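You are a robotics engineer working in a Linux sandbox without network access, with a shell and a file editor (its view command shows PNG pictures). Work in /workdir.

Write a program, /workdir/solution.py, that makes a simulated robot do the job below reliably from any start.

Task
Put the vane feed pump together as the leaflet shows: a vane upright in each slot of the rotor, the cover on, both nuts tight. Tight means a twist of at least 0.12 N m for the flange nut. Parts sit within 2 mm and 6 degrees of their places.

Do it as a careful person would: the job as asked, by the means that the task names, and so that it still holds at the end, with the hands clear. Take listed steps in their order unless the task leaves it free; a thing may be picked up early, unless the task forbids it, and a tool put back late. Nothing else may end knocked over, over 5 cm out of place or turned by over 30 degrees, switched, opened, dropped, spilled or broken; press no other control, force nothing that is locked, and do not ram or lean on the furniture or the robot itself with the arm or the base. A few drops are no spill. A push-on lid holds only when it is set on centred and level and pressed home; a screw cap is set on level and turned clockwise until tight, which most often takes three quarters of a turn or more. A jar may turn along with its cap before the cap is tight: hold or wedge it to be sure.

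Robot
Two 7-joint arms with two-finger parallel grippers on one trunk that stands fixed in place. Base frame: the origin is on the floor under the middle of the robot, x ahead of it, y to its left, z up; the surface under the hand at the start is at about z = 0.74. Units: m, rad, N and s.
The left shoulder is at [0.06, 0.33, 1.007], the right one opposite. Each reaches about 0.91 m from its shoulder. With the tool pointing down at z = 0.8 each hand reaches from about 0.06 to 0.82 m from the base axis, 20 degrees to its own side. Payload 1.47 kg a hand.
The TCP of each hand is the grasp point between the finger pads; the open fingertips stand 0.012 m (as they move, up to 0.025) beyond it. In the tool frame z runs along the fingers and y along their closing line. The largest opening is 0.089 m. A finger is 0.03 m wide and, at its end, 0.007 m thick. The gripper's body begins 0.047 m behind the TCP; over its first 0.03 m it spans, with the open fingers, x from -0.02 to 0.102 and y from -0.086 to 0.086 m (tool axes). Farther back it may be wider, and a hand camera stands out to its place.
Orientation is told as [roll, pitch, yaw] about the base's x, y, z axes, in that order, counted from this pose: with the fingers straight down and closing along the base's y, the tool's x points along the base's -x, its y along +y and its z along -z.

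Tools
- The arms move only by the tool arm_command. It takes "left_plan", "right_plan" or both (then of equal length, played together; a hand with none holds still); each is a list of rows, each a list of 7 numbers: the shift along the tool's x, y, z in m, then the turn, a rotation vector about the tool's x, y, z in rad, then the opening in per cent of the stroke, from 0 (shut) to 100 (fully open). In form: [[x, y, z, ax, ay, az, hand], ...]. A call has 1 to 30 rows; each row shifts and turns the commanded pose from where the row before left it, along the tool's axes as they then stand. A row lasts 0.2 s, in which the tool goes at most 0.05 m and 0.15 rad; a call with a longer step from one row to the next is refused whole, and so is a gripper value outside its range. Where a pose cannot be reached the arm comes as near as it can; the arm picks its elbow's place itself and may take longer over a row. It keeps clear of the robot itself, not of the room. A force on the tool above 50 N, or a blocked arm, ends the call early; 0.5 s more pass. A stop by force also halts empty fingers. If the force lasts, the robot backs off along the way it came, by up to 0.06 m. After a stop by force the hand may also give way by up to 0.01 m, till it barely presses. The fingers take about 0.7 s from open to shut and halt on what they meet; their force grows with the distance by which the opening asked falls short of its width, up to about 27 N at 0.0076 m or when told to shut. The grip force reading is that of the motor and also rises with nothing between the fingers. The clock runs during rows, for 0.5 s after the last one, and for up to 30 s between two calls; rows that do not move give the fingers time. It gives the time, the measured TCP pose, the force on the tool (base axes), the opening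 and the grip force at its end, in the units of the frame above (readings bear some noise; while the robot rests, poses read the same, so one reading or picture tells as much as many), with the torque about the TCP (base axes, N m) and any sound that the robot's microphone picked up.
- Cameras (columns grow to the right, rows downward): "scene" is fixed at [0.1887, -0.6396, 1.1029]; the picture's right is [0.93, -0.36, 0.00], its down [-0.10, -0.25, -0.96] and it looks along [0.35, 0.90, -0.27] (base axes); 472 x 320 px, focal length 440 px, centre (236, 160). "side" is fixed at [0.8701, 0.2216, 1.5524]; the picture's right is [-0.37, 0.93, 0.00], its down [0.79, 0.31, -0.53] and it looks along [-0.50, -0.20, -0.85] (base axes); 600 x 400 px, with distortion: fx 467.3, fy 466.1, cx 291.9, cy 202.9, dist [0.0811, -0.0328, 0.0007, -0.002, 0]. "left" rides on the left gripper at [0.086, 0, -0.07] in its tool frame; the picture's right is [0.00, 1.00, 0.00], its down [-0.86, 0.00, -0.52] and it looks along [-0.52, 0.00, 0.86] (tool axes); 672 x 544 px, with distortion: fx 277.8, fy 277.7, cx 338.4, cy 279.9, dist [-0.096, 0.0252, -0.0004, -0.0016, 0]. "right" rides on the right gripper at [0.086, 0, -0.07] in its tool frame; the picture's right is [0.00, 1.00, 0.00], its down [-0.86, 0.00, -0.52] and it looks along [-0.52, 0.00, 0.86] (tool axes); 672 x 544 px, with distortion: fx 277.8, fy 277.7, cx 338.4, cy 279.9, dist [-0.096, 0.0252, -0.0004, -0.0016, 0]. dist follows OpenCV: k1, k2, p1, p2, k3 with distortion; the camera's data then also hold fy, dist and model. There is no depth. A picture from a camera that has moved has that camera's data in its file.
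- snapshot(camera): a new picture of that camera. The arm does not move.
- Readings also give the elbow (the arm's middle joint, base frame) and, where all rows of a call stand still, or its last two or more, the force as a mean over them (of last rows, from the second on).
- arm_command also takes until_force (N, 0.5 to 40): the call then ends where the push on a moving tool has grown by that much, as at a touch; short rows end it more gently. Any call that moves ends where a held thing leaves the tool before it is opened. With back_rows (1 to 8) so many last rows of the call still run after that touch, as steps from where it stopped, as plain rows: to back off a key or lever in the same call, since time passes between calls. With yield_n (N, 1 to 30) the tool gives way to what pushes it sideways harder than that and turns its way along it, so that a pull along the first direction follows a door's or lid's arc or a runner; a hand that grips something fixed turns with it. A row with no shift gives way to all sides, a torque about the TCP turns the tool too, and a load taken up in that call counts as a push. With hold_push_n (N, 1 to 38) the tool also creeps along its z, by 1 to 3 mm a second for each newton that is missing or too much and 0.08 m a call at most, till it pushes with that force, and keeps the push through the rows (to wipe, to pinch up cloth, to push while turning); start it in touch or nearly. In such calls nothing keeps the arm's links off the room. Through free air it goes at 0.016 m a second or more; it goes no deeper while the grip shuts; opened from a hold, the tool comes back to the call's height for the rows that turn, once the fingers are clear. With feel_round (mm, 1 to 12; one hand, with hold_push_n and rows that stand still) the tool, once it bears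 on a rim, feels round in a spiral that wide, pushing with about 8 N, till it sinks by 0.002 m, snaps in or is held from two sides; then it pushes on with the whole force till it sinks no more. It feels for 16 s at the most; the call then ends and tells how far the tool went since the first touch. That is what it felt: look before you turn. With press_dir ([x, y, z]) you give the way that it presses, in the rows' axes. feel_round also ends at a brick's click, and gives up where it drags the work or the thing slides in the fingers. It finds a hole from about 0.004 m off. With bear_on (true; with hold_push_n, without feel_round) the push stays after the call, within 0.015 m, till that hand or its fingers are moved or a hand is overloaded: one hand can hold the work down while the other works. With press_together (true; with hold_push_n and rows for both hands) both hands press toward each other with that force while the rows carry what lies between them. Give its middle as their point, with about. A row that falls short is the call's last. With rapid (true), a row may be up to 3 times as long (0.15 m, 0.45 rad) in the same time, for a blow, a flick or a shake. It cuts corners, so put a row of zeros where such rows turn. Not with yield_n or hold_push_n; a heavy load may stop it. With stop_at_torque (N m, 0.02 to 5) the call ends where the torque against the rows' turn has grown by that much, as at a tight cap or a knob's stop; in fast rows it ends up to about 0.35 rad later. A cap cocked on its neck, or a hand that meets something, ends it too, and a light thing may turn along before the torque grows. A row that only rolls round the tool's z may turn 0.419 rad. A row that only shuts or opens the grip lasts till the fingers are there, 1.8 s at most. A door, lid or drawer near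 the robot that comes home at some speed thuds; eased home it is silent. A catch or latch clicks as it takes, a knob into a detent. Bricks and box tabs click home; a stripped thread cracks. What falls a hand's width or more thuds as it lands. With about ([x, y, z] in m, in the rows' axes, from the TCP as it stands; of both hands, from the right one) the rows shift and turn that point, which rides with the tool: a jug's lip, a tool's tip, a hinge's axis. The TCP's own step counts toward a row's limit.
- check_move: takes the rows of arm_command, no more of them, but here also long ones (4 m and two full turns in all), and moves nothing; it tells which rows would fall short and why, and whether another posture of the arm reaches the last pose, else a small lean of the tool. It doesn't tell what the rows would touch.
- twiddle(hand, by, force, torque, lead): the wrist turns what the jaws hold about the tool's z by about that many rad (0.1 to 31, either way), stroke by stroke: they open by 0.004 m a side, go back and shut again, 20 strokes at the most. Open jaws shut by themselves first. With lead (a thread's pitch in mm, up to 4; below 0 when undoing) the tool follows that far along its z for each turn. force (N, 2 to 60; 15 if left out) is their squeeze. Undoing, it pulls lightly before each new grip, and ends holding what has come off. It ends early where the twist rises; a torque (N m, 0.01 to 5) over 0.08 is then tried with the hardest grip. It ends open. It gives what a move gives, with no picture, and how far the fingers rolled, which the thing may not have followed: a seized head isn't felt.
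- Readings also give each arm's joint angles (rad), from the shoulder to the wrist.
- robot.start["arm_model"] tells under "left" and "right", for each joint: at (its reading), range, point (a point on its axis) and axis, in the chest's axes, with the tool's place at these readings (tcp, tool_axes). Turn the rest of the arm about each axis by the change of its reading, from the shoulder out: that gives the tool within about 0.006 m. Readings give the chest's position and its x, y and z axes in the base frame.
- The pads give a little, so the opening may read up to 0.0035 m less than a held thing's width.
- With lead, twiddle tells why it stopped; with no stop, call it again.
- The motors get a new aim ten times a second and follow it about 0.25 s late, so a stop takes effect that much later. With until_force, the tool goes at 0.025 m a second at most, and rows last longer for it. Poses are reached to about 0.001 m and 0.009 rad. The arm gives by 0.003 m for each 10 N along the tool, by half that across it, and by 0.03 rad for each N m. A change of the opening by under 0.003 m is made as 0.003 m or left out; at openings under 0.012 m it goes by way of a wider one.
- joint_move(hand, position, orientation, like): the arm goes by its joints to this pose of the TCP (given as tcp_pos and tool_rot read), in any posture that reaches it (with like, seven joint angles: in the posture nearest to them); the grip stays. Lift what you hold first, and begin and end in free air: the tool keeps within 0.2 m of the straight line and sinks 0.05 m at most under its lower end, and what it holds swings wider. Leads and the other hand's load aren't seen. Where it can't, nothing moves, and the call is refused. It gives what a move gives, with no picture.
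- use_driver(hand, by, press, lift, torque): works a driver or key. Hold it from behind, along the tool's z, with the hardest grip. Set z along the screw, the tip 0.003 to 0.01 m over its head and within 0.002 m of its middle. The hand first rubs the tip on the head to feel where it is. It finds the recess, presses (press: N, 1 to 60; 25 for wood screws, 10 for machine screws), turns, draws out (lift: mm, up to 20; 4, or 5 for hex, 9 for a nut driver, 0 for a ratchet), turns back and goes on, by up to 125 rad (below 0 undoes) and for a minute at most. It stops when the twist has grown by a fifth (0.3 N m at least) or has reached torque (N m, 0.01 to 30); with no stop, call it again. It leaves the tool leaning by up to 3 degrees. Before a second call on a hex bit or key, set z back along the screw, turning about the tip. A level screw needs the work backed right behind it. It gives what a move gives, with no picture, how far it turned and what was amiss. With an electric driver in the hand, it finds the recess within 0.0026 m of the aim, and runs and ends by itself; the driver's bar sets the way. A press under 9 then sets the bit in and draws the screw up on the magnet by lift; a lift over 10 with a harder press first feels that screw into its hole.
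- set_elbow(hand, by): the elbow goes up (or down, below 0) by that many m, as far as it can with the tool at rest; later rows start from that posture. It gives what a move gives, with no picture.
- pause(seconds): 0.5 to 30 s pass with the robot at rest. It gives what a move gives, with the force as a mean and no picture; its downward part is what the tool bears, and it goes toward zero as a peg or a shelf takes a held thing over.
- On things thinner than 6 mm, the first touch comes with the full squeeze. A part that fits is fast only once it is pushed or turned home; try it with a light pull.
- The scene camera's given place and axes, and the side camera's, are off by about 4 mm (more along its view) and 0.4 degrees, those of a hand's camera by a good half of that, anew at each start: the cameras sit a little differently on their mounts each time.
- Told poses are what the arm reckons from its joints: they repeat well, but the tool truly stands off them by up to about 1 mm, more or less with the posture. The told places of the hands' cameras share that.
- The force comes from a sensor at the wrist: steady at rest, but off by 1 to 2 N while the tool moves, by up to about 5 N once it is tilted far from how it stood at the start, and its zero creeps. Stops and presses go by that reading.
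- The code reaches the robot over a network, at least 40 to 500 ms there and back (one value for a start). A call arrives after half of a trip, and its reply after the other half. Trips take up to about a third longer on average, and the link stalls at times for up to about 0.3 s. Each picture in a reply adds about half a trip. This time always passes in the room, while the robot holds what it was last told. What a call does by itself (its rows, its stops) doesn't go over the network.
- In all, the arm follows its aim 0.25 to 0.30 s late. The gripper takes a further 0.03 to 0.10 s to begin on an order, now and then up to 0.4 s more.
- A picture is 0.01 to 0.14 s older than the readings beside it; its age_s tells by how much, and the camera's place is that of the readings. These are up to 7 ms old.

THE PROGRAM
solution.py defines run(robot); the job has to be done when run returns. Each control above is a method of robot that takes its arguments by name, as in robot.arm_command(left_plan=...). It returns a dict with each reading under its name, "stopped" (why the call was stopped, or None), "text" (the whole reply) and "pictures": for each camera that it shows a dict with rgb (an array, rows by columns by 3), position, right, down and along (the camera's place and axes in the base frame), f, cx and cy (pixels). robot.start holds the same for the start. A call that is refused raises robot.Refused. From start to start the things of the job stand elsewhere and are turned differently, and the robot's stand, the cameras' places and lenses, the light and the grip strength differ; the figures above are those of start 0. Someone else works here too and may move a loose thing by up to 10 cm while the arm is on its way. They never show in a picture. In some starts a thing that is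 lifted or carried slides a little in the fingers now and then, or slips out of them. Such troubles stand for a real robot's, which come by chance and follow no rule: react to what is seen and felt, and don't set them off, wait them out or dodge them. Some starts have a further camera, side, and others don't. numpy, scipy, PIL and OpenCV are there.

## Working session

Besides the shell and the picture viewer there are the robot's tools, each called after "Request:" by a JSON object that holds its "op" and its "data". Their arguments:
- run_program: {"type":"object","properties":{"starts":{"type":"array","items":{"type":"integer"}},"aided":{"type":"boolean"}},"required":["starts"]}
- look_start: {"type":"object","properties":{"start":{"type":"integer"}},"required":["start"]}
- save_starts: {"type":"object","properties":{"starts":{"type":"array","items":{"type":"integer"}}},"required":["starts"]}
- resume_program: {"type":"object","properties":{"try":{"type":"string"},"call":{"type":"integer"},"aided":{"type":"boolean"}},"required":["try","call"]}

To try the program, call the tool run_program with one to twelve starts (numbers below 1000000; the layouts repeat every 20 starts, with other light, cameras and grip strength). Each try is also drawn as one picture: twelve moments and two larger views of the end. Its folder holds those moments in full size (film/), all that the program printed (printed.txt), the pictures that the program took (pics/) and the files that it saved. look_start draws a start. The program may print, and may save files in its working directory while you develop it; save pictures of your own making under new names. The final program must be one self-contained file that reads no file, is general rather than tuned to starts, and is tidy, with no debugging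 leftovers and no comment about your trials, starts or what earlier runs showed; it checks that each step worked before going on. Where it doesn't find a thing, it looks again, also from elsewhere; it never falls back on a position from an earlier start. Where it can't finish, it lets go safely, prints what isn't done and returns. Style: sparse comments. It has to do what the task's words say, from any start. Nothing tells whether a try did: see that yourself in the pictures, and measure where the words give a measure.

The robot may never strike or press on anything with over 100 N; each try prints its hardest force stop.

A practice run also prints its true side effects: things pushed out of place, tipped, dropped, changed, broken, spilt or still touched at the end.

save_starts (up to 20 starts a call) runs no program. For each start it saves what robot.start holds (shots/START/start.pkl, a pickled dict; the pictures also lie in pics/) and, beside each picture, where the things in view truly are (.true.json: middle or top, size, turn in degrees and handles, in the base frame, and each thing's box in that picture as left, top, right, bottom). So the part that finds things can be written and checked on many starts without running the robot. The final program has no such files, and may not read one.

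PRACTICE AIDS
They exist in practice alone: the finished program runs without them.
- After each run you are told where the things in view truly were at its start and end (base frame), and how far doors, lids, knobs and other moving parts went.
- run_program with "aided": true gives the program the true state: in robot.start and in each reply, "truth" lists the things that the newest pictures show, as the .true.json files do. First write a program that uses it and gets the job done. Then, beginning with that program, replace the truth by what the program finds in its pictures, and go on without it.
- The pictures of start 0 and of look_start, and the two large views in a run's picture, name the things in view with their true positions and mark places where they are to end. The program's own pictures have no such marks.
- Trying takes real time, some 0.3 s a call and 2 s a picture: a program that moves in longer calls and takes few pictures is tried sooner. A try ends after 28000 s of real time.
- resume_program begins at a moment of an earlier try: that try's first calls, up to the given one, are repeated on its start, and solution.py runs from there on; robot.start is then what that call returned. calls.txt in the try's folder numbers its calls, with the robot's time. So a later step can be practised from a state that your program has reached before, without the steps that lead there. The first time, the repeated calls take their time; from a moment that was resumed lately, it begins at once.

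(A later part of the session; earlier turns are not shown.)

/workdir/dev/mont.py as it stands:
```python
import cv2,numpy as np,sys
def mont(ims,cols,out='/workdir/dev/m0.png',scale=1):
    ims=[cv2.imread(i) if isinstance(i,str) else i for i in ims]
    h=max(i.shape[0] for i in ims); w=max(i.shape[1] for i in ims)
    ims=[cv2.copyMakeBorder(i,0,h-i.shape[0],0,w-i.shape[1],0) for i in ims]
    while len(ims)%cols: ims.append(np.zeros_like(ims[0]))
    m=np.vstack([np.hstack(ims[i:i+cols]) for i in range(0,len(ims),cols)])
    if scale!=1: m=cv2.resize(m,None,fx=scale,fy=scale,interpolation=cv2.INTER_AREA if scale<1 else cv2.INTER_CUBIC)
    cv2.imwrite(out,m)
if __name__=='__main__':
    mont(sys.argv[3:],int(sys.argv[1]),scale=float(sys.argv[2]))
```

```bash
cd /workdir/dev && cat src/30_vision.py
```

```text
# ---------------------------------------------------------------- pictures

CAMERA = Pose((85.7 * MM, 0, -70 * MM), turn(y=-0.5425) @ turn(z=PI / 2))
BRONZE, STEEL, DARK, MAT = range(4)


def ramp(x, low, high):
    return np.clip((x - low) / (high - low), 0, 1)


def sample(image, uv, mode=cv2.INTER_LINEAR):
    flat = np.ascontiguousarray(uv, np.float32).reshape(-1, 2)
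    padded = np.zeros((-(-len(flat) // 512) * 512, 2), np.float32)
    padded[:len(flat)] = flat
    values = cv2.remap(image, padded.reshape(-1, 512, 2), None, mode)
    return values.reshape(len(padded), -1)[:len(flat)].reshape(uv.shape[:-1] + image.shape[2:])


class View:
    """A hand camera's picture, placed by the TCP reading and the arm's calibrated camera mount."""

    def __init__(self, picture, arm):
        self.arm = arm
        axes = np.array([picture["right"], picture["down"], picture["along"]], float).T
        self.told = Pose(arm.pose.pos - arm.bias, Rotation.from_matrix(axes).as_matrix() @ CAMERA.rot.T)
        self.focal = np.array([picture["f"], picture.get("fy", picture["f"])])
        self.centre = np.array([picture["cx"], picture["cy"]]) - 0.5
        self.dist = np.array(picture.get("dist", np.zeros(5)), float)
        self.image = np.asarray(picture["rgb"], np.float32)
        self.clear = self.past_fingers(arm.width)

    @property
    def tool(self):
        return self.told.moved(*self.arm.bias)

    @property
    def camera(self):
        return self.tool @ self.arm.mount

    def project(self, points):
        camera = self.camera
        q = (points - camera.pos) @ camera.rot
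        depth = np.maximum(q[..., 2], 1e-3)
        x, y = np.clip(q[..., 0] / depth, -2, 2), np.clip(q[..., 1] / depth, -2, 2)
        k1, k2, p1, p2, k3 = self.dist
        r = x * x + y * y
        gain = 1 + r * (k1 + r * (k2 + r * k3))
        bent = [x * gain + 2 * p1 * x * y + p2 * (r + 2 * x * x), y * gain + p1 * (r + 2 * y * y) + 2 * p2 * x * y]
        return np.stack(bent, -1) * self.focal + self.centre

    def past_fingers(self, width):
        clear = np.zeros(self.image.shape[:2], np.uint8)
        clear[4:-54, 4:-4] = 1
        for box in hand_boxes(width, width)[:10]:
            corners = np.array(list(itertools.product(*box.reshape(3, 2))))
            hull = cv2.convexHull(self.project(self.tool @ corners).astype(np.float32))
            cv2.fillConvexPoly(clear, np.round(hull).astype(np.int32), 0)
        return cv2.erode(clear, np.ones((5, 5), np.uint8))

    def sees(self, points, bodies=()):
        seen = sample(self.clear, self.project(points), cv2.INTER_NEAREST) > 0
        eye = self.camera.pos
        rays = unit(points - eye)
        for body in bodies:
            near = seen & (np.linalg.norm(np.cross(rays, body.pos - eye), axis=-1) < body.shape.radius + MM)
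            if near.any():
                local = body.pose.inv()
                seen[near] = ~body.shape.blocks(local @ points[near], local @ eye)
        return seen

    def outline(self, points, tangents):
        """Pixels and unit normals of edge points."""
        uv = self.project(points)
        run = unit(self.project(points + tangents * MM) - uv)
        return uv, np.c_[run[:, 1], -run[:, 0]]

    def tensor(self):
        soft = cv2.GaussianBlur(np.log(self.image + 25), (0, 0), 0.8)
        gx, gy = (cv2.Sobel(soft, cv2.CV_32F, *order) / 8 for order in ((1, 0), (0, 1)))
        return np.dstack([(gx * gx).sum(2), (gx * gy).sum(2), (gy * gy).sum(2)])

    def contrast(self, uv, normals):
        """0 to 1: how clearly an edge runs across the normals at these pixels."""
        xx, xy, yy = np.moveaxis(sample(self.tensor, uv), -1, 0)
        nx, ny = normals[..., 0], normals[..., 1]
        across = nx * nx * xx + 2 * nx * ny * xy + ny * ny * yy
        excess = np.maximum(across - 3 * (xx + yy - across), 0)
        return np.sqrt(excess / (xx + yy + 0.06 ** 2))

    def hues(self):
        """Red over green, green over blue, and brightness, all as logarithms."""
        r, g, b = np.moveaxis(np.log(cv2.GaussianBlur(self.image, (0, 0), 0.8) + 6), -1, 0)
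        return np.dstack([r - g, g - b, (r + g + b) / 3])

    def colours(self):
        """0 to 1 for each pixel: BRONZE, STEEL, DARK and MAT, judged against the board's wood."""
        red, yellow, light = np.moveaxis(self.hues - self.arm.wood, -1, 0)
        bronze = ramp(red + yellow, 0.1, 0.25)
        mat = ramp(yellow - red, 0.02, 0.14) * ramp(-yellow, 0.02, 0.08)
        dark = ramp(-light, 0.25, 0.6) * ramp(-yellow, 0.05, 0.2) * (1 - mat * ramp(light, -1.2, -0.8))
        steel = np.maximum(ramp(-yellow, 0.12, 0.24) * (1 - mat), dark)
        return np.dstack([bronze, steel, dark, mat]).astype(np.float32)

    def edge_offsets(self, uv, normals, reach):
        """Distance along each normal to the likeliest edge, in pixels, and its weight."""
        steps = np.arange(-reach - 1.5, reach + 1.6, 0.5)
        line = uv[:, None] + normals[:, None] * steps[:, None]
        beside = (normals[:, ::-1] * (1, -1))[:, None]
        profile = sum(sample(self.image, line + k * beside, cv2.INTER_CUBIC) for k in (-1, 0, 1)) / 3
        slope = ndimage.gaussian_filter1d(np.linalg.norm(profile[:, 2:] - profile[:, :-2], axis=2), 0.8, axis=1)
        before, here, after, steps = slope[:, :-2], slope[:, 1:-1], slope[:, 2:], steps[2:-2]
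        merit = ((here >= after) & (here > before)) * np.sqrt(here) * np.exp(-(steps / reach) ** 2)
        best = np.arange(len(uv)), merit.argmax(1)
        fraction = (before - after)[best] / np.minimum((before - 2 * here + after)[best], -1e-6) / 2
        weight = (merit[best] > 0) * np.clip((here[best] - 2.5) / 8, 0, 1)
        return steps[best[1]] + np.clip(fraction, -1, 1) / 2, weight


def edge_terms(view, points, tangents, reach):
    """For edge points: how a shift moves each across its edge in the picture, its offset there, and a weight."""
    uv, normals = view.outline(points, tangents)
    pull = np.stack([((view.project(points + e * 1e-4) - uv) * normals).sum(1) / 1e-4 for e in np.eye(3)], 1)
    return (pull, *view.edge_offsets(uv, normals, reach))


def leverage(frame, points, pull):
    """The pull of edge points on a shift and a turn of the frame that carries them."""
    pull = pull @ frame.rot
    return np.c_[pull, np.cross(frame.inv() @ points, pull)]


def departure(start, pose):
    change = start.inv() @ pose
    return np.r_[change.pos, rotvec(change.rot)]


def stepped(pose, step):
    return pose @ Pose(step[:3], turn(*step[3:6]))


def solve(terms, reach, drift, slack):
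    """Robust least squares on rows (derivatives, offset, weight); returns the step and the share that match."""
    terms = np.vstack(terms)
    jacobian, offsets, weights = terms[:, :-2], terms[:, -2], terms[:, -1]
    stiffness, step = (1.0 / np.asarray(slack, float)) ** 2, np.zeros(len(drift))
    for scale in (reach, reach / 2, reach / 3, reach / 4, reach / 4):
        w = weights / (1 + ((offsets - jacobian @ step) / scale) ** 2)
        step = np.linalg.solve(jacobian.T @ (jacobian * w[:, None]) + np.diag(stiffness),
                               jacobian.T @ (w * offsets) - stiffness * drift)
    return step, np.mean(weights * (np.abs(offsets - jacobian @ step) < 0.8))


def visible_edges(shape, pose, view, others=()):
    shapes = [HOUSING, PLATE] if shape is HOUSING else [shape]
    points, tangents = pose @ np.vstack([s.points for s in shapes]), np.vstack([s.tangents for s in shapes])
    seen = view.sees(points, [Body(s, pose) for s in shapes] + list(others))
    return points[seen], tangents[seen] @ pose.rot.T


FREE = (5 * MM,) * 3 + (0.2,) * 3
LEVEL = (5 * MM,) * 3 + (1e-3, 1e-3, 0.2)
ROUGH = (MM,) * 3 + (0.03,) * 3
STANDING = (5 * MM, 5 * MM, 0.1 * MM, 1e-3, 1e-3, 0.2)


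def refine(shape, start, views, others=(), slack=FREE, reaches=(4, 3, 2, 1.5), axes=np.eye(3)):
    """Move a shape until its edges lie on those in the pictures; slack is how far off it may be along the axes.

    Where there are several views, each may be misplaced a little.
    """
    frame = origin = Pose(start.pos, axes)
    within, errors, share = origin.inv() @ start, np.zeros((len(views), 3)), 0.0
    slack = np.r_[slack, np.full(errors.size, 0.2 * MM if len(views) > 1 else 1e-6)]
    for reach in reaches:
        terms = []
        for k, view in enumerate(views):
            points, tangents = visible_edges(shape, (frame @ within).moved(*errors[k]), view, others)
            if len(points):
                pull, offsets, weights = edge_terms(view, points, tangents, reach)
                terms.append(np.c_[leverage(frame, points, pull), np.kron(np.eye(len(views))[k], pull),
                                   offsets, weights])
        if sum(map(len, terms)) < 6:
            return Body(shape, start, 0.0)
        step, share = solve(terms, reach, np.r_[departure(origin, frame), errors.ravel()], slack)
        frame, errors = stepped(frame, step), errors + step[6:].reshape(-1, 3)
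    return Body(shape, frame @ within, share)


def calibrate(arm, views, housing=None, reaches=(9, 6, 4, 3, 2)):
    """Fit the camera's mount to the open pads in the views, and to the housing if its pose is given."""
    pads, along = pad_edges()
    pose = housing or Pose()
    for reach in reaches:
        terms = []
        edges = [(view, view.tool @ pads, along @ view.tool.rot.T, 0) for view in views]
        edges += [(view, *visible_edges(HOUSING, pose, view), 1) for view in views if housing]
        for view, points, tangents, on_housing in (e for e in edges if len(e[1])):
            pull, offsets, weights = edge_terms(view, points, tangents, reach)
            terms.append(np.c_[-leverage(view.camera, points, pull), on_housing * leverage(pose, points, pull),
                               offsets, weights])
        drift = np.r_[departure(CAMERA, arm.mount), np.zeros(6)]
        step, share = solve(terms, reach, drift, (3 * MM,) * 3 + (2e-3,) * 3 + LEVEL)
        arm.mount, pose = stepped(arm.mount, step), stepped(pose, step[6:])
    return Body(HOUSING, pose, share)


def search(shape, pose, shifts, views, others=()):
    """The shift of the pose at which the shape's edges show most clearly: (score, pose)."""
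    total, count = np.zeros(len(shifts)), 0
    for view in views:
        points, tangents = visible_edges(shape, pose, view, others)
        if not len(points):
            continue
        thin = max(1, len(points) // 60)
        uv, normals = view.outline(points[::thin], tangents[::thin])
        slide = view.project(pose.pos + shifts) - view.project(pose.pos)
        total += view.contrast(uv + slide[:, None], normals).sum(1)
        count += len(uv)
    return total.max() / (count + 10), pose.moved(*shifts[total.argmax()])


def lattice(radius, step, heights=(0.0,)):
    a = np.arange(-radius, radius + step / 2, step)
    return np.array([(x, y, z) for x in a for y in a for z in heights if math.hypot(x, y) <= radius * 1.05])


class Grid:
    """The work area seen from above."""

    def __init__(self, cell):
        self.cell, self.origin = cell, np.array([0.15, -0.55])
        self.size = (round(0.75 / cell), round(1.1 / cell))

    def points(self, z):
        ij = np.moveaxis(np.indices(self.size), 0, -1)
        return np.dstack([self.origin + ij * self.cell, np.full(self.size, z)])

    def index(self, points):
        ij = np.round((points[..., :2] - self.origin) / self.cell).astype(int)
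        return np.clip(ij[..., 0], 0, self.size[0] - 1), np.clip(ij[..., 1], 0, self.size[1] - 1)

    def paint(self, image, points, value):
        hull = cv2.convexHull(((points[:, :2] - self.origin) / self.cell)[:, ::-1].astype(np.float32))
        cv2.fillConvexPoly(image, np.round(hull * 16).astype(np.int32), value, shift=4)
        return image

    def peaks(self, score, spacing, floor, most):
        crest = (score == ndimage.maximum_filter(score, int(2 * spacing / self.cell) | 1)) & (score > floor)
        cells = np.argwhere(crest)[np.argsort(-score[crest])[:most]]
        return [self.origin + ij * self.cell for ij in cells]


GRID = Grid(2 * MM)


def circle_scores(view, z, radii):
    """How well level circles of these radii at height z fit round each grid cell."""
    points = GRID.points(z)
    uv = view.project(points)
    seen = sample(view.clear, uv, cv2.INTER_NEAREST)
    score = np.zeros(GRID.size, np.float32)
    angles = np.arange(12) * PI / 12
    for a in angles:
        radial = np.array([math.cos(a), math.sin(a)])
        run = unit(view.project(points + (-radial[1] * MM, radial[0] * MM, 0)) - uv)
        contrast = view.contrast(uv, run[..., ::-1] * (1, -1)) * seen
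        for r in np.r_[radii, -np.array(radii)]:
            score += ndimage.shift(contrast, radial * r / GRID.cell, order=1)
    return score / (2 * len(angles) * len(radii))


def find_housing(views):
    best = Body(HOUSING, Pose())
    for view in views:
        for xy in GRID.peaks(circle_scores(view, HOUSING_Z, (34 * MM, 27.4 * MM)), 20 * MM, 0.2, 3):
            poses = [Pose((*xy, HOUSING_Z), turn(z=a)) for a in np.arange(0, PI, PI / 24)]
            pose = max((search(HOUSING, p, lattice(4 * MM, 2 * MM), [view]) for p in poses), key=lambda t: t[0])[1]
            for flip in (0, PI):
                body = refine(HOUSING, pose.turned(z=flip), [view], slack=(5 * MM, 5 * MM, MM, 1e-3, 1e-3, 0.2))
                best = max(best, body, key=lambda b: b.support)
    return best
```

```bash
cd /workdir/dev && cat src/35_find.py src/40_arm.py
```

```text
def find_board(housing, views, others):
    poses = [Pose((*housing.pos[:2], BOARD_Z), housing.rot).turned(z=flip).along(x=-35 * MM) for flip in (0, PI)]
    pose = max((search(BOARD, p, lattice(30 * MM, MM), views, others) for p in poses), key=lambda t: t[0])[1]
    return refine(BOARD, pose, views, others, STANDING).pose


def wood_colour(views, board, others):
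    points = board @ (lattice(0.1, 0.01) * (1, 2, 1))
    return np.median(np.vstack([sample(v.hues, v.project(points[v.sees(points, others)])) for v in views]), axis=0)


def colour_map(views, heights, others):
    """The colours at these heights over the grid, averaged over the views that see each cell."""
    points = GRID.points(heights)
    total, count = np.zeros(GRID.size + (4,), np.float32), np.zeros(GRID.size, np.float32)
    for view in views:
        clear = view.clear.copy()
        for slab in (body.pose @ slab for body in others for slab in body.shape.slabs):
            hull = cv2.convexHull(view.project(slab).astype(np.float32))
            cv2.fillConvexPoly(clear, np.round(hull).astype(np.int32), 0)
        uv = view.project(points)
        rays = view.camera.pos - points
        weight = sample(cv2.erode(clear, np.ones((5, 5), np.uint8)), uv, cv2.INTER_NEAREST) * unit(rays)[..., 2] ** 6
        total += sample(view.colours, uv) * weight[..., None]
        count += weight
    return total / (count[..., None] + 0.01)


def disc(radius):
    return cv2.getStructuringElement(cv2.MORPH_ELLIPSE, (2 * round(radius / GRID.cell) + 1,) * 2)


def large_patches(mask):
    """The patches of a mask that are wider than any part."""
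    mask = cv2.morphologyEx(mask.astype(np.uint8), cv2.MORPH_CLOSE, disc(2 * MM))
    patches = cv2.morphologyEx(mask, cv2.MORPH_OPEN, disc(42 * MM))
    for _ in range(12):
        patches = cv2.dilate(patches, disc(2 * MM)) & mask
    return patches > 0


def floor_map(board):
    return GRID.paint(np.full(GRID.size, TABLE_Z, np.float32), board @ BOARD.corners, BOARD_Z)


def clutter_map(colours, board):
    """Heights over the table to keep above: flat cardboard is low, anything else may rise steeply."""
    beside = floor_map(board) < BOARD_Z - MM
    bare = colours[..., MAT] > 0.5
    labels = ndimage.label(bare & beside)[0]
    bare = labels == np.bincount(labels[labels > 0], minlength=1).argmax()
    card = large_patches(beside & (colours.sum(2) < 0.4))
    things = large_patches(beside & ~bare & ~card)
    drop = things & (GRID.points(0)[..., 0] < board.pos[0] - 0.11) & (ndimage.uniform_filter(colours[..., DARK], 15) > 0.4)
    depth = ndimage.distance_transform_edt(things & ~drop) * GRID.cell
    return np.where(depth > 0, np.clip(15 * MM + 1.5 * depth, 35 * MM, 0.2), 10 * MM * card), things


def blob_scores(colours, shape):
    """How much more of the part's colour there is on its footprint than round it."""
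    channels, inner, outer = {COVER: ([STEEL, BRONZE], 0, 32), RING: ([STEEL], 22, 27), ROTOR: ([STEEL], 0, 18),
                              NUT: ([STEEL], 0, 7.5), VANE: ([BRONZE], 0, 4.5)}[shape]
    r = np.linalg.norm(np.indices((51, 51)) - 25, axis=0) * GRID.cell / MM
    on, off = (r >= inner) & (r <= outer), (r < inner - 8) | ((r > outer + 7) & (r < outer + 13))
    return cv2.filter2D(colours[..., channels].sum(2), -1, on / on.sum() - off / off.sum())


def spins(period, step):
    return [turn(z=a) for a in np.radians(np.arange(0, period, step))]


def attitudes(shape):
    """The ways that a part can rest on a flat top."""
    if shape is VANE:
        return [spin @ lie for lie in (np.eye(3), turn(x=PI / 2), turn(y=PI / 2)) for spin in spins(180, 15)]
    if shape is NUT:
        return ([spin @ flip for flip in (np.eye(3), turn(x=PI)) for spin in spins(60, 15)]
                + [spin @ lie for lie in (turn(x=1.74), turn(y=1.64)) for spin in spins(360, 20)])
    return {RING: spins(1, 1), ROTOR: spins(90, 10), COVER: spins(180, 10)}[shape]


def resting(shape, rot, xy, floor):
    return Pose((*xy, floor - (shape.corners @ rot[2]).min()), rot)


def resting_poses(shape, xy, board):
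    """Poses with their slack: flat on the board or the table, or leaning over the board's edge."""
    local = (board.inv() @ (*xy, 0))[:2]
    beyond = np.abs(local) - BOARD.corners.max(0)[:2]
    floors = [z for z, able in ((BOARD_Z, beyond.max() < 8 * MM), (TABLE_Z, beyond.max() > -3 * MM)) if able]
    poses = [(resting(shape, rot, xy, z), STANDING) for rot in attitudes(shape) for z in floors]
    if shape.radius > 15 * MM and -8 * MM < beyond.max() < shape.radius + 10 * MM:
        for k in np.flatnonzero(beyond > -8 * MM):
            hinge = np.cross(UP, board.rot[:, k] * np.sign(local[k]))
            poses += [(resting(shape, turn(*hinge * lean) @ rot, xy, TABLE_Z), FREE)
                      for rot in attitudes(shape) for lean in (0.22, 0.37, 0.52)]
    return poses


def best_views(views, point, others, most):
    seeing = [v for v in views if v.sees(point + lattice(8 * MM, 8 * MM), others).mean() > 0.7]
    return sorted(seeing, key=lambda v: np.linalg.norm(v.camera.pos - point))[:most]


def fit_part(shape, xy, views, others, board):
    views = best_views(views, np.array([*xy, BOARD_Z + 5 * MM]), others, 4)
    if not views:
        return Body(shape, Pose())
    big = shape.radius > 15 * MM
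    shifts, reaches = (lattice(9 * MM, MM), (5, 4, 3, 2, 1.5)) if big else (lattice(5 * MM, MM), (3, 2, 2, 1.5))
    tried = [(*search(shape, pose, shifts, views, others), slack) for pose, slack in resting_poses(shape, xy, board)]
    tried.sort(key=lambda t: -t[0])
    fits = [refine(shape, pose, views, others, slack, reaches) for _, pose, slack in tried[:6]]
    return max(fits, key=lambda body: body.support)


# ---------------------------------------------------------------- arms

TRAVEL_Z = HOUSING_Z + 82 * MM


class Arm:
    def __init__(self, robot, hand):
        self.robot, self.hand = robot, hand
        self.side = 1 if hand == "left" else -1
        start = robot.start
        chest = Pose(start["chest position"], np.array(start["chest axes"]).T)
        self.shoulder = chest @ start["arm_model"][hand]["point"][0]
        self.mount, self.bias, self.wood = CAMERA, np.zeros(3), np.zeros(3)
        self.opening, self.parked = 100.0, False
        self.read(start)
        self.aim = self.pose

    def read(self, reply):
        rot = Rotation.from_euler("xyz", reply[self.hand + "_tool_rot"]).as_matrix() @ TOOL_DOWN
        self.pose = Pose(reply[self.hand + "_tcp_pos"] + self.bias, rot)
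        self.width = reply[self.hand + "_width"]
        self.force = np.array(reply[self.hand + "_wrist_force"])
        self.joints = np.array(reply[self.hand + "_joint angles"])
        self.halted = bool(reply["stopped"]) or "stopped in row" in reply["text"]
        self.text = reply["text"]

    def shift_frame(self, shift):
        self.bias = self.bias + shift
        self.pose, self.aim = self.pose.moved(*shift), self.aim.moved(*shift)

    def bearing(self, pos):
        return math.atan2(pos[1] - self.shoulder[1], pos[0] - self.shoulder[0])

    def roll(self, pose, near=PI):
        """The last joint's angle for a pose, roughly: 0 and 2 pi lie at its two stops."""
        level = turn(*-swing(-UP, pose.rot[:, 2])) @ pose.rot @ TOOL_DOWN
        roll = self.side * (math.atan2(level[1, 0], level[0, 0]) - self.bearing(pose.pos))
        return near + (roll - near + PI) % (2 * PI) - PI

    def upright(self, pos, roll):
        return pointing_down(pos, self.bearing(pos) + self.side * roll)

    def stretch(self, pose):
        """Distance from the shoulder to the wrist."""
        axis = pose.rot[:, 2]
        span = pose.pos - 0.247 * axis - self.shoulder
        return np.linalg.norm(span - 0.076 * unit(span - (span @ axis) * axis))

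    def reaches(self, pose):
        margin = 0.25 + 1.5 * min(PI - pose.tilt, 0.6)
        return (self.stretch(pose) < 0.638 and apart(pose.pos, self.shoulder) > 0.22
                and margin < self.roll(pose) < 2 * PI - margin)

    def line(self, start, goal, step, near):
        """Poses from start to goal, turning the way that keeps the last joint off its stops."""
        rolls = np.array([self.roll(start, near), self.roll(goal)])
        yaws = np.array([self.bearing(start.pos), self.bearing(goal.pos)]) + self.side * rolls
        leans = swing(-UP, start.rot[:, 2]), swing(-UP, goal.rot[:, 2])
        angle = abs(yaws[1] - yaws[0]) + np.linalg.norm(leans[1] - leans[0])
        n = max(1, math.ceil(max(np.linalg.norm(goal.pos - start.pos) / step, angle / 0.145)))
        return [Pose(start.pos + f * (goal.pos - start.pos),
                     turn(*(leans[0] + f * (leans[1] - leans[0])))
                     @ turn(z=yaws[0] + f * (yaws[1] - yaws[0])) @ TOOL_DOWN)
                for f in np.arange(1, n + 1) / n]

    def path(self, goals, step):
        poses, near = [self.aim], self.joints[6] + PI
        for goal in goals:
            if len(poses) > 1:
                poses.append(poses[-1])
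            poses += self.line(poses[-1], goal, step, near)
            near = PI
        return poses

    def rows(self, poses):
        steps = [a.inv() @ b for a, b in zip(poses, poses[1:])]
        return [[*map(float, s.pos), *map(float, rotvec(s.rot)), self.opening] for s in steps]

    def command(self, rows, **options):
        self.read(self.robot.arm_command(**{self.hand + "_plan": rows}, **options))

    def move(self, *goals, step=0.04, rest=0, **options):
        """Go through the goals; False if the move was stopped on the way."""
        self.parked = False
        poses = self.path(goals, step)
        poses += [poses[-1]] * rest
        for i in range(0, len(poses) - 1, 30):
            chunk = poses[i:i + 31]
            self.command(self.rows(chunk), **options)
            self.track(chunk[-1])
            if self.halted:
                return False
        return True

    def track(self, aim):
        """Keep the notion of the commanded pose in step with the readings."""
        off = aim.inv() @ self.pose
        self.aim = Pose(self.pose.pos if self.halted or np.linalg.norm(off.pos) > 2.5 * MM else aim.pos,
                        self.pose.rot if np.linalg.norm(rotvec(off.rot)) > 0.02 else aim.rot)

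    def travel(self, goal, rest=2):
        """Go to the goal by way of a height that clears the pump."""
        lean = max(math.sin(p.tilt) for p in (self.aim, goal))
        height = TRAVEL_Z + 35 * MM * lean ** 2
        goals = [Pose((*p.pos[:2], height), p.rot) for p in (self.aim, goal) if p.pos[2] < height - 8 * MM]
        return self.move(*goals, goal, rest=rest)

    def grip(self, width):
        self.opening = float(np.clip(100 * width / STROKE, 0, 100))
        self.command([[0.0] * 6 + [self.opening]] * 2)

    def look(self):
        return View(self.robot.snapshot(camera=self.hand)["pictures"][self.hand], self)

    def park(self):
        if not self.parked:
            roll = float(np.clip(self.joints[6] + PI, 0.8, 2 * PI - 0.8))
            self.travel(self.upright(self.shoulder + (0.27, 0.03 * self.side, 0.03), roll), rest=0)
            self.parked = True
```

```bash
cd /workdir/dev && cat src/50_bench.py src/60_plan.py; cat x_log.py data.py build.py
```

```text
# ---------------------------------------------------------------- the bench

KIT = {COVER: 1, RING: 1, ROTOR: 1, NUT: 2, VANE: 4}
FINE = Grid(MM)
SURE = 0.55

# Camera places from the housing (y toward the arm's own side), the TCP's height over it, and the tool's yaw.
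STATIONS = [(-0.15, 0.14, 0.12, 0.3), (-0.11, 0.0, 0.08, 0.3), (0.0, -0.08, 0.08, 1.57),
            (0.09, 0.0, 0.08, 3.14), (0.09, 0.15, 0.12, 3.14)]
FAR_STATIONS = [(0.05, 0.27, 0.17, 2.6), (0.0, 0.08, 0.15, 1.57), (-0.1, 0.27, 0.17, 1.2), (-0.2, 0.05, 0.17, 0.6)]


class Bench:
    """Where the housing, the board and the parts are, in a frame that both arms are registered to."""

    def __init__(self, robot):
        self.robot = robot
        self.arms = [Arm(robot, hand) for hand in ("right", "left")]
        self.housing = self.board = self.clutter = self.searchable = None
        self.loose, self.fitted = [], []

    @property
    def fixed(self):
        return [self.housing, Body(PLATE, self.housing.pose)] + self.fitted

    def bodies(self, but=None):
        return [body for body in self.fixed + self.loose if body is not but]

    def use(self, arm):
        for other in self.arms:
            if other is not arm:
                other.park()

    def look_from(self, arm, xy, z, yaw):
        """A picture with the camera above xy, or as near to that as the arm can."""
        pose = pointing_down((*xy, z), yaw).along(x=-CAMERA.pos[0])
        reach = np.clip(apart(pose.pos, arm.shoulder), 0.25, 0.69)
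        pose.pos[:2] = arm.shoulder[:2] + reach * unit(pose.pos[:2] - arm.shoulder[:2])
        self.use(arm)
        arm.opening = 100.0
        arm.travel(arm.upright(pose.pos, np.clip(arm.roll(pose), 0.4, 2 * PI - 0.4)))
        return arm.look()

    def tour(self, arm, stations):
        if abs(arm.joints[6] + PI - stations[-1][3]) < abs(arm.joints[6] + PI - stations[0][3]):
            stations = stations[::-1]
        return [self.look_from(arm, self.housing.pos[:2] + (x, y * arm.side), HOUSING_Z + z, yaw * arm.side)
                for x, y, z, yaw in stations]

    def find_housing(self):
        self.housing = find_housing([View(self.robot.start["pictures"][arm.hand], arm) for arm in self.arms])
        for arm, x, y in itertools.product(self.arms, (0.4, 0.55), (0.0, 0.2)):
            if self.housing.support > SURE:
                return
            self.housing = find_housing([self.look_from(arm, (x, y * arm.side), HOUSING_Z + 0.2, 0.4 * arm.side)])
        if self.housing.support < SURE:
            raise Trouble("the housing is not to be found")

    def register(self, arm, views):
        """Calibrate the arm's camera, and shift the arm's frame so that it has the housing where the bench has."""
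        calibrate(arm, views)
        pose = search(HOUSING, self.housing.pose, lattice(8 * MM, MM, (-4 * MM, 0, 4 * MM)), views)[1]
        flips = [refine(HOUSING, pose.turned(z=flip), views, slack=LEVEL) for flip in (0, PI)]
        housing = calibrate(arm, views, max(flips, key=lambda body: body.support).pose, (3, 2, 1.5))
        if housing.support < SURE:
            raise Trouble("the housing cannot be measured")
        if self.board is None:
            self.housing = Body(HOUSING, Pose((*housing.pos[:2], HOUSING_Z), level(housing.pose.rot)))
        arm.shift_frame(self.housing.pos - housing.pos)
        if self.board is None:
            self.board = find_board(self.housing.pose, views, self.fixed)
        arm.wood = wood_colour(views, self.board, self.fixed)

    def explore(self):
        self.find_housing()
        views = []
        for arm in self.arms:
            own = self.tour(arm, STATIONS)
            self.register(arm, own)
            views += own
        colours = colour_map(views, TABLE_Z + 3 * MM, self.fixed)
        self.clutter, things = clutter_map(colours, self.board)
        near = ndimage.distance_transform_edt(floor_map(self.board) < BOARD_Z - MM) * GRID.cell < 0.16
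        self.searchable = near & ~ndimage.binary_dilation(things, iterations=3)
        self.spot(views)

    def missing(self, shape):
        return KIT[shape] - sum(body.shape is shape for body in self.loose + self.fitted)

    def spot(self, views):
        """Look in these views for the parts whose places are not known."""
        for shape in (shape for shape in KIT if self.missing(shape)):
            heights = floor_map(self.board) + (16 * MM if shape is COVER else 7 * MM)
            scores = blob_scores(colour_map(views, heights, self.bodies()), shape) * self.searchable
            for xy in GRID.peaks(scores, 12 * MM, 0.25, self.missing(shape) + 3):
                if self.missing(shape):
                    part = fit_part(shape, xy, views, self.bodies(), self.board)
                    if part.support > SURE and all(apart(part.pos, b.pos) > 6 * MM for b in self.loose):
                        self.loose.append(part)

    def complete(self):
        return not any(self.missing(shape) for shape in KIT)

    def hunt(self):
        """Look round till the place of every part is known."""
        views = []
        for stations, arm in itertools.product((STATIONS, FAR_STATIONS), sorted(self.arms, key=lambda a: a.parked)):
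            if not self.complete():
                views += self.tour(arm, stations)
                self.review(views)

    def review(self, views):
        """Forget the loose parts that these views show to be gone, and look for them anew."""
        for part in list(self.loose):
            seeing = best_views(views, part.pos, self.bodies(part), 3)
            if seeing and refine(part.shape, part.pose, seeing, self.bodies(part), ROUGH).support < 0.42:
                self.loose.remove(part)
        self.spot(views)

    def heights(self, but=None):
        """The top of everything on the bench, seen from above."""
        top = (TABLE_Z + self.clutter[GRID.index(FINE.points(0))]).astype(np.float32)
        slabs = [self.board @ BOARD.corners] + [body.pose @ s for body in self.bodies(but) for s in body.shape.slabs]
        solid = np.zeros_like(top)
        for slab in sorted(slabs, key=lambda slab: slab[:, 2].max()):
            FINE.paint(solid, slab, float(slab[:, 2].max()))
        return np.maximum(top, solid)


# ---------------------------------------------------------------- grasps

class Grip:
    """A way to hold a part: the tool's pose in the part's frame.

    The jaws close along the part's y, turned by spin. The tool leans by pitch about that line, and
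    the given point of the part lies at side across the pads and at depth from their tips.
    """

    def __init__(self, width, spin, point, side, depth, pitch=0.0, cost=0.0):
        self.width, self.side, self.pitch, self.cost = width * MM, side * MM, pitch, cost
        rot = turn(z=math.radians(spin)) @ TOOL_DOWN @ turn(y=pitch)
        self.pose = Pose(np.array(point) * MM - rot @ (side * MM, 0, fingertip(self.width) - depth * MM), rot)


def grips_from_above(shape):
    """Grips on the upper end of a part, along its axis."""
    top = (0, 0, {COVER: 28.3, NUT: 6}.get(shape, 9))
    spins, depths, sides = {
        RING: ([(54, a, 0) for a in range(0, 360, 15)], [(7.5, 0), (5.5, 1)], [0]),
        ROTOR: ([(38.4, a, 0) for a in range(0, 360, 90)]
                + [(39, a + b, 1) for a in range(0, 360, 90) for b in (25, 45, 65)], [(7, 0), (5, 1)], [0]),
        VANE: ([(6, 0, 0), (6, 180, 0), (11, 90, 3), (11, 270, 3)], [(7.5, 0), (6, 0.5), (4.5, 1.5)], [4, -4, 9, -9]),
        COVER: ([(21, a, 0) for a in range(0, 360, 60)], [(11, 0), (8, 1)], [0]),
        NUT: ([(14.2, a, 0) for a in range(0, 360, 60)], [(7, 0), (5, 1.5)], [0])}[shape]
    return [Grip(width, spin, top, side, depth, cost=a + b + 0.06 * abs(side - 4) * (shape is VANE))
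            for (width, spin, a), (depth, b), side in itertools.product(spins, depths, sides)]


@functools.lru_cache(None)
def hand_points(width, gap):
    """Points on the hand's outside while it opens by gap on each side of a part."""
    points = []
    for k, box in enumerate(hand_boxes(width, width + 2 * gap)):
        step, pad = (2.5 * MM, 0) if k < 4 else (7 * MM, 2 * MM)
        axes = [np.linspace(a - pad, b + pad, int((b - a) / step) + 2) for a, b in box.reshape(3, 2)]
        block = np.stack(np.meshgrid(*axes, indexing="ij"), -1)
        shell = np.ones(block.shape[:3], bool)
        shell[1:-1, 1:-1, 1:-1] = False
        points.append(block[shell])
    return np.vstack(points)


class Room:
    """How much room the hand has, from a height map grown sideways by several margins."""
    MARGINS = (1, 2, 3, 5)

    def __init__(self, heights):
        self.maps = [cv2.dilate(heights, cv2.getStructuringElement(cv2.MORPH_ELLIPSE, (2 * m + 1,) * 2))
                     for m in self.MARGINS]

    def overlap(self, points):
        """How far the points would have to rise to be clear, for each margin."""
        cells = FINE.index(points)
        return np.array([(heights[cells] - points[:, 2]).max() for heights in self.maps])

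    def cost(self, tool, width, gap, rise=0.0):
        """The cost of having the hand here, and how far it has to stay above, up to rise."""
        overlap = self.overlap(tool @ hand_points(width, gap)) + 0.6 * MM
        lift = float(np.clip(overlap[0], 0, rise))
        return (np.inf, 6, 2.5, 1, 0)[int((overlap <= lift + 1e-4).sum())], lift


class Plan:
    def __init__(self, arm, part, grip, gap, target, lift, cost):
        self.arm, self.part, self.grip, self.gap, self.target, self.lift, self.cost = arm, part, grip, gap, target, lift, cost


def posture_cost(arm, tool):
    if not (arm.reaches(tool) and arm.reaches(tool.moved(z=max(0.02, TRAVEL_Z - tool.pos[2])))):
        return np.inf
    return 0.15 * abs(arm.roll(tool) - PI) + 25 * max(arm.stretch(tool) - 0.57, 0) + 0.7 * arm.parked


def plan_move(bench, part, grips, targets, rise=0.0):
    """The best way to take a part to one of the target poses, or None."""
    room, picks, best = Room(bench.heights(but=part)), [], None
    for grip in grips:
        tool = part.pose @ grip.pose
        postures = [(posture_cost(arm, tool), arm) for arm in bench.arms]
        if PI - tool.tilt < 0.7 and min(cost for cost, _ in postures) < np.inf:
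            cost, gap = min((room.cost(tool, grip.width, gap)[0] + extra, gap) for gap, extra in ((4 * MM, 0), (2.5 * MM, 1.5)))
            picks += [(cost + posture + grip.cost, grip, gap, arm) for posture, arm in postures]
    for cost, grip, gap, arm in sorted(picks, key=lambda pick: pick[0]):
        if cost >= (best.cost if best else np.inf):
            break
        for target in targets:
            tool = target @ grip.pose
            total = cost + posture_cost(arm, tool) + 0.1 * abs(arm.roll(tool) - arm.roll(part.pose @ grip.pose))
            if total < (best.cost if best else np.inf):
                crowding, lift = room.cost(tool, grip.width, 2.5 * MM, rise)
                if total + crowding < (best.cost if best else np.inf):
                    best = Plan(arm, part, grip, gap, target, lift, total + crowding)
    return best


def seats(bench, shape):
    """The free places of a kind of part in the pump, in each way round that it may take."""
    housing = bench.housing.pose
    middle = housing.along(z=STACK / 2 - BORE_DEPTH)
    if shape is RING:
        places = [middle]
    elif shape is ROTOR:
        places = [middle.along(x=SHAFT_X)]
    elif shape is VANE:
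        rotor = next(body.pose for body in bench.fitted if body.shape is ROTOR)
        places = [rotor.turned(z=k * PI / 2).along(x=SLOT_MIDDLE) for k in range(4)]
    elif shape is COVER:
        places = [housing]
    else:
        places = [housing.along(y=side * STUD_Y, z=EAR + NUT_HEIGHT / 2) for side in (1, -1)]
    taken = [body.pos for body in bench.fitted if body.shape is shape]
    ways = {RING: 24, ROTOR: 4, VANE: 2, COVER: 2, NUT: 12}[shape]
    return [place.turned(z=2 * PI * k / ways) for place in places for k in range(ways)
            if all(apart(place.pos, pos) > 8 * MM for pos in taken)]


import pickle, time
LOG = []
_look = Arm.look
def look(self, tag=''):
    picture = self.robot.snapshot(camera=self.hand)["pictures"][self.hand]
    meta = {k: v for k, v in picture.items() if k != 'rgb'}
    LOG.append(dict(tag=tag, hand=self.hand, pos=self.pose.pos, rot=self.pose.rot, width=self.width, joints=self.joints, meta=meta,
                    png=cv2.imencode('.png', np.ascontiguousarray(picture['rgb']))[1].tobytes()))
    return View(picture, self)
Arm.look = look
def dump(name='views.pkl'):
    pickle.dump(LOG, open(name, 'wb'))
from main import *
import pickle,glob,time
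from mont import mont
from truth import truth
np.set_printoptions(precision=2,suppress=True,linewidth=200)
class Rb: pass
def load(path,i=None):
    log=pickle.load(open(path,'rb'))
    rb=Rb(); rb.start=pickle.load(open(f'/workdir/shots/{(i or 0)%20}/start.pkl','rb'))
    arms={h:Arm(rb,h) for h in ('left','right')}
    V=[]
    for e in log:
        a=arms[e['hand']]; a.pose=Pose(e['pos'],e['rot']); a.width=e['width']
        pic=dict(e['meta'],rgb=cv2.imdecode(np.frombuffer(e['png'],np.uint8),1))
        v=View(pic,a); v.tag=e['tag']; v.width=e['width']; v.entry=e; V.append(v)
    return arms,V
def survey(i):
    return load([f for f in sorted(glob.glob(f'/workdir/runs/00[678]_start{i}/views.pkl'))][-1],i)
def bgr(v): return np.ascontiguousarray(v.image.astype(np.uint8)[...,::-1])
def crop(v,centre,half=40,zoom=6,bodies=(),gamma=0.7,edges=None):
    c=np.round(v.project(np.asarray(centre))).astype(int)
    im=cv2.copyMakeBorder(bgr(v),400,400,400,400,0); c=np.clip(c,-300,[970,840])
    im=im[c[1]-half+400:c[1]+half+400,c[0]-half+400:c[0]+half+400]
    im=(255*(cv2.resize(im,None,fx=zoom,fy=zoom,interpolation=cv2.INTER_CUBIC)/255.)**gamma).astype('uint8')
    P=[visible_edges(b.shape,b.pose,v,[o for o in bodies if o is not b])[0] for b in bodies]
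    if edges is not None: P.append(edges)
    for pts in P:
        for p in (v.project(pts)-c+half+0.5)*zoom-0.5:
            cv2.circle(im,tuple(np.round(p*16).astype(int)),12,(0,0,255),-1,cv2.LINE_AA,4)
    return im
IDS=[0,1,2,3,5,6,7,8,9,11,12,15,16,17]
def start(i): return pickle.load(open(f'/workdir/shots/{i}/start.pkl','rb'))
_cal=None
def scene(i):
    global _cal
    _cal=_cal or pickle.load(open('/workdir/dev/cal.pkl','rb'))
    arms,V=survey(i)
    for h,a in arms.items(): a.mount,H,B=_cal[i,h]; a.H=Body(HOUSING,H); a.B=Body(BOARD,B); a.wood=wood_colour([v for v in V if v.arm is a and v.tag[:3] in('sur','hou')],B,[a.H,Body(PLATE,H)])
    h=[t for t in truth(i) if t['name']=='feed pump housing']
    W=np.r_[(np.round((a.H.pos[:2]-[.045,.025])/.05)*.05+[.045,.025]),.81]
    for a in arms.values():
        a.bias=W-a.H.pos; a.H.pose=a.H.pose.moved(*a.bias); a.B.pose=a.B.pose.moved(*a.bias)
    return arms,V
KIND={'bronze vane':VANE,'feed pump cover':COVER,'flange nut':NUT,'liner ring':RING,'slotted rotor':ROTOR}
def parts(i): return [t for t in truth(i) if t['name'] in KIND]
import glob,sys
src=''.join(open(f).read() for f in sorted(glob.glob('/workdir/dev/src/*.py')))
open('/workdir/dev/main.py','w').write(src)
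extra=''.join('\n\n'+open(f).read() for f in sys.argv[1:])
open('/workdir/solution.py','w').write(src.rstrip('\n')+'\n'+extra)
```

View /workdir/start0/pics/000_right.png

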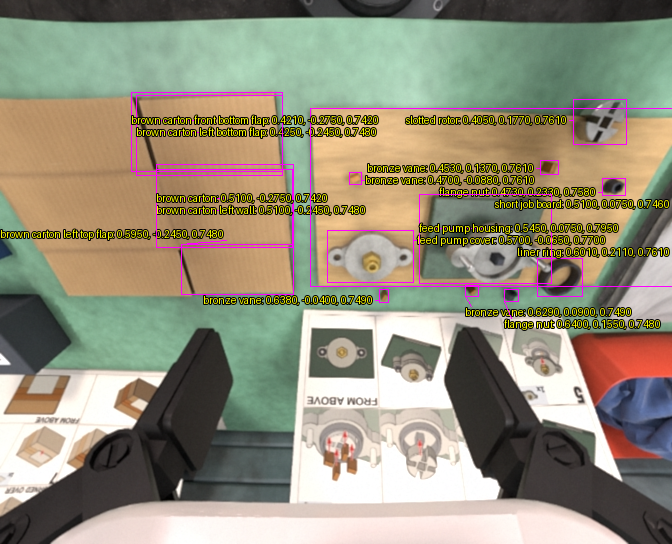

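```bash
cd /workdir/dev && cat t_plan.py truth.py mont.py x_collect.py; ls /workdir /workdir/runs; cat /workdir/shots/2/pics/000_right.true.json | head -c 2500; tail -40 /workdir/runs/007_start2/printed.txt
```

```text
from data import *
import sys
F=pickle.load(open('found.pkl','rb'))
def bench_of(i):
    arms,V=scene(i); a=arms['left']; vs=[v for v in V if v.tag[:3] in('sur','hou')]
    b=Bench.__new__(Bench); b.arms=[arms['right'],arms['left']]; b.housing=Body(HOUSING,Pose(a.H.pos)); b.board=Pose((*a.B.pos[:2],BOARD_Z),a.B.pose.rot); b.fitted=[]
    b.loose=[Body(KIND[k],p) for k,p in F[i]]
    b.clutter,_=clutter_map(colour_map(vs,TABLE_Z+3*MM,b.fixed),b.board)
    return b
if __name__=='__main__':
  for i in IDS:
    b=bench_of(i); out=[]; t=time.time()
    for shape in (RING,ROTOR,VANE,VANE,VANE,VANE,COVER,NUT,NUT):
        T=seats(b,shape); part=[p for p in b.loose if p.shape is shape][0]
        p=plan_move(b,part,grips_from_above(shape),T,{VANE:10*MM,ROTOR:9*MM}.get(shape,0))
        out.append(f"{NAMES[shape].split()[-1][:2]} {p.arm.hand[0]}{p.cost:.1f}" if p else f"NONE {NAMES[shape]} t{math.degrees(part.pose.tilt):.0f}")
        b.loose.remove(part); b.fitted.append(Body(shape,p.target if p else T[0]))
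    print(i,round(time.time()-t,1),'; '.join(out))
import pickle,json,glob
NAMES=('bronze vane','feed pump cover','feed pump housing','flange nut','liner ring','slotted rotor','short job board')
def truth(i):
    seen={}
    for f in glob.glob(f'/workdir/shots/{i}/pics/*.true.json'):
        for t in json.load(open(f))['things']:
            t=dict(t); t.pop('box',None)
            seen[json.dumps(t)]=t
    return [seen[k] for k in sorted(seen)]
if __name__=='__main__':
  for i in range(20):
    T=truth(i)
    h=[t for t in T if t['name']=='feed pump housing']
    print('==',i,h[0]['centre'] if h else None, h[0]['yaw'] if h else None, [t['name'] for t in T if t['name'] not in NAMES and 'carton' not in t['name']])
    for t in T:
        if t['name'] in NAMES[:6] and t['name']!='feed pump housing' and (t['tilt']>0 or i>=11): print('   ',t['name'],t['centre'],t['yaw'],t['tilt'],t['foot_top_z'])
import cv2,numpy as np,sys
def mont(ims,cols,out='/workdir/dev/m0.png',scale=1):
    ims=[cv2.imread(i) if isinstance(i,str) else i for i in ims]
    h=max(i.shape[0] for i in ims); w=max(i.shape[1] for i in ims)
    ims=[cv2.copyMakeBorder(i,0,h-i.shape[0],0,w-i.shape[1],0) for i in ims]
    while len(ims)%cols: ims.append(np.zeros_like(ims[0]))
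    m=np.vstack([np.hstack(ims[i:i+cols]) for i in range(0,len(ims),cols)])
    if scale!=1: m=cv2.resize(m,None,fx=scale,fy=scale,interpolation=cv2.INTER_AREA if scale<1 else cv2.INTER_CUBIC)
    cv2.imwrite(out,m)
if __name__=='__main__':
    mont(sys.argv[3:],int(sys.argv[1]),scale=float(sys.argv[2]))
def run(robot):
    arms = [Arm(robot, h) for h in ('left', 'right')]
    H = find_housing([View(robot.start['pictures'][a.hand], a) for a in arms])
    T = [t for t in robot.start['truth'] if t['name'] in ('bronze vane','feed pump cover','flange nut','liner ring','slotted rotor')]
    arms[0].park()
    try:
        for arm in arms[::-1]:
            s = arm.side
            def visit(pose, tag):
                ok = arm.travel(pose)
                off = pose.inv() @ arm.pose
                if not ok or np.linalg.norm(off.pos) > 1.5*MM or np.linalg.norm(rotvec(off.rot)) > 0.015:
                    print(arm.hand, tag, ok, (off.pos*1000).round(1), rotvec(off.rot).round(3), round(arm.roll(pose), 2), arm.joints, arm.stretch(pose), arm.text[:200] if not ok else '')
                arm.look(tag)
            for k, (dx, dy, yaw) in enumerate([(-0.12, 0.16, 0.45), (0.04, 0.16, 1.57), (-0.08, -0.02, 1.57)]):
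                visit(pointing_down((H.pos[0]+dx, H.pos[1]+s*dy, 0.95), s*yaw), f'survey{k}')
            for k, roll in enumerate((2.4, 3.9, 0.9)):
                p = arm.upright((*H.pos[:2], 0.885), roll)
                visit(p.along(x=-0.02), f'housing{k}')
            for t in T:
                c = np.array(t['centre'])
                if (c[1] > H.pos[1]) == (s > 0):
                    p = arm.upright((*c[:2], 0.872), 0.9)
                    visit(p, 'close ' + t['name'] + ' ' + str(t['centre']))
            arm.park()
    finally:
        dump()
/workdir:
dev
pics
runs
shots
solution.py
start0

/workdir/runs:
002_start0
003_start0
004_start0
005_start0
006_start0
006_start1
007_start11
007_start12
007_start15
007_start16
007_start17
007_start2
007_start3
007_start5
007_start6
007_start7
007_start8
007_start9
{"time_s": 0.0, "things": [{"name": "liner ring", "centre": [0.562, 0.132, 0.761], "size": [0.054, 0.054, 0.018], "yaw": 123.0, "tilt": 0, "foot_top_z": [0.752, 0.77], "box": [516, 268, 557, 305]}, {"name": "slotted rotor", "centre": [0.385, 0.063, 0.761], "size": [0.039, 0.039, 0.018], "yaw": -138.0, "tilt": 0, "foot_top_z": [0.752, 0.77], "box": [512, 141, 554, 179]}, {"name": "bronze vane", "centre": [0.372, 0.111, 0.761], "size": [0.011, 0.006, 0.018], "yaw": 125.0, "tilt": 0, "foot_top_z": [0.752, 0.77], "box": [564, 144, 585, 157]}, {"name": "bronze vane", "centre": [0.394, -0.234, 0.761], "size": [0.011, 0.006, 0.018], "yaw": -134.0, "tilt": 0, "foot_top_z": [0.752, 0.77], "box": [270, 158, 284, 171]}, {"name": "bronze vane", "centre": [0.333, 0.037, 0.749], "size": [0.011, 0.006, 0.018], "yaw": -95.0, "tilt": 0, "foot_top_z": [0.74, 0.758], "box": [509, 105, 529, 113]}, {"name": "bronze vane", "centre": [0.342, -0.025, 0.749], "size": [0.011, 0.006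, 0.018], "yaw": -169.0, "tilt": 0, "foot_top_z": [0.74, 0.758], "box": [457, 109, 470, 121]}, {"name": "feed pump cover", "centre": [0.528, -0.21, 0.77], "size": [0.111, 0.068, 0.037], "yaw": -177.0, "tilt": 0, "foot_top_z": [0.752, 0.789], "box": [280, 226, 330, 301]}, {"name": "flange nut", "centre": [0.356, 0.16, 0.758], "size": [0.018, 0.018, 0.012], "yaw": -3.0, "tilt": 0, "foot_top_z": [0.752, 0.764], "box": [605, 127, 630, 145]}, {"name": "flange nut", "centre": [0.477, 0.13, 0.758], "size": [0.018, 0.018, 0.012], "yaw": 52.0, "tilt": 0, "foot_top_z": [0.752, 0.764], "box": [546, 226, 563, 240]}, {"name": "feed pump housing", "centre": [0.495, -0.025, 0.795], "size": [0.14, 0.11, 0.086], "yaw": -90.0, "tilt": 0, "foot_top_z": [0.752, 0.838], "box": [387, 201, 508, 287]}, {"name": "short job board", "centre": [0.46, -0.025, 0.746], "size": [0.42, 0.22, 0.012], "yaw": -90.0, "tilt": 0, "foot_top_z": [0.74, 0.752], "box": [273, 120, 637, 289]}, {"name": "brown carton left wall", "centre": [0.46, -0.345, 0.748], "moves": "turns", "axis": [-1.0, 0.0, 0.0], "pivot": [0.46, -0.42, 0.749], "now": 2.0, "shut_open": [90.0, 0.0], "box": [133, 178, 264, 252]}, {"name": "brown carton left bottom flap", "centre": [0.375, -0.345, 0.748], "handles": [[0.345, -0.369, 0.749]], "moves": "turns", "axis": [0.0, -1.0, 0.03], "pivot": [0.413, -0.345, 0.748], "now": 0.0, "shut_open": [90.0, 0.0], "box": [111, 109, 252, 184]}, {"name": "folded grey t-shirt", "centre": [0.473, 0.351, 0.769], "size": [0.286, 0.372, 0.02], "
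```

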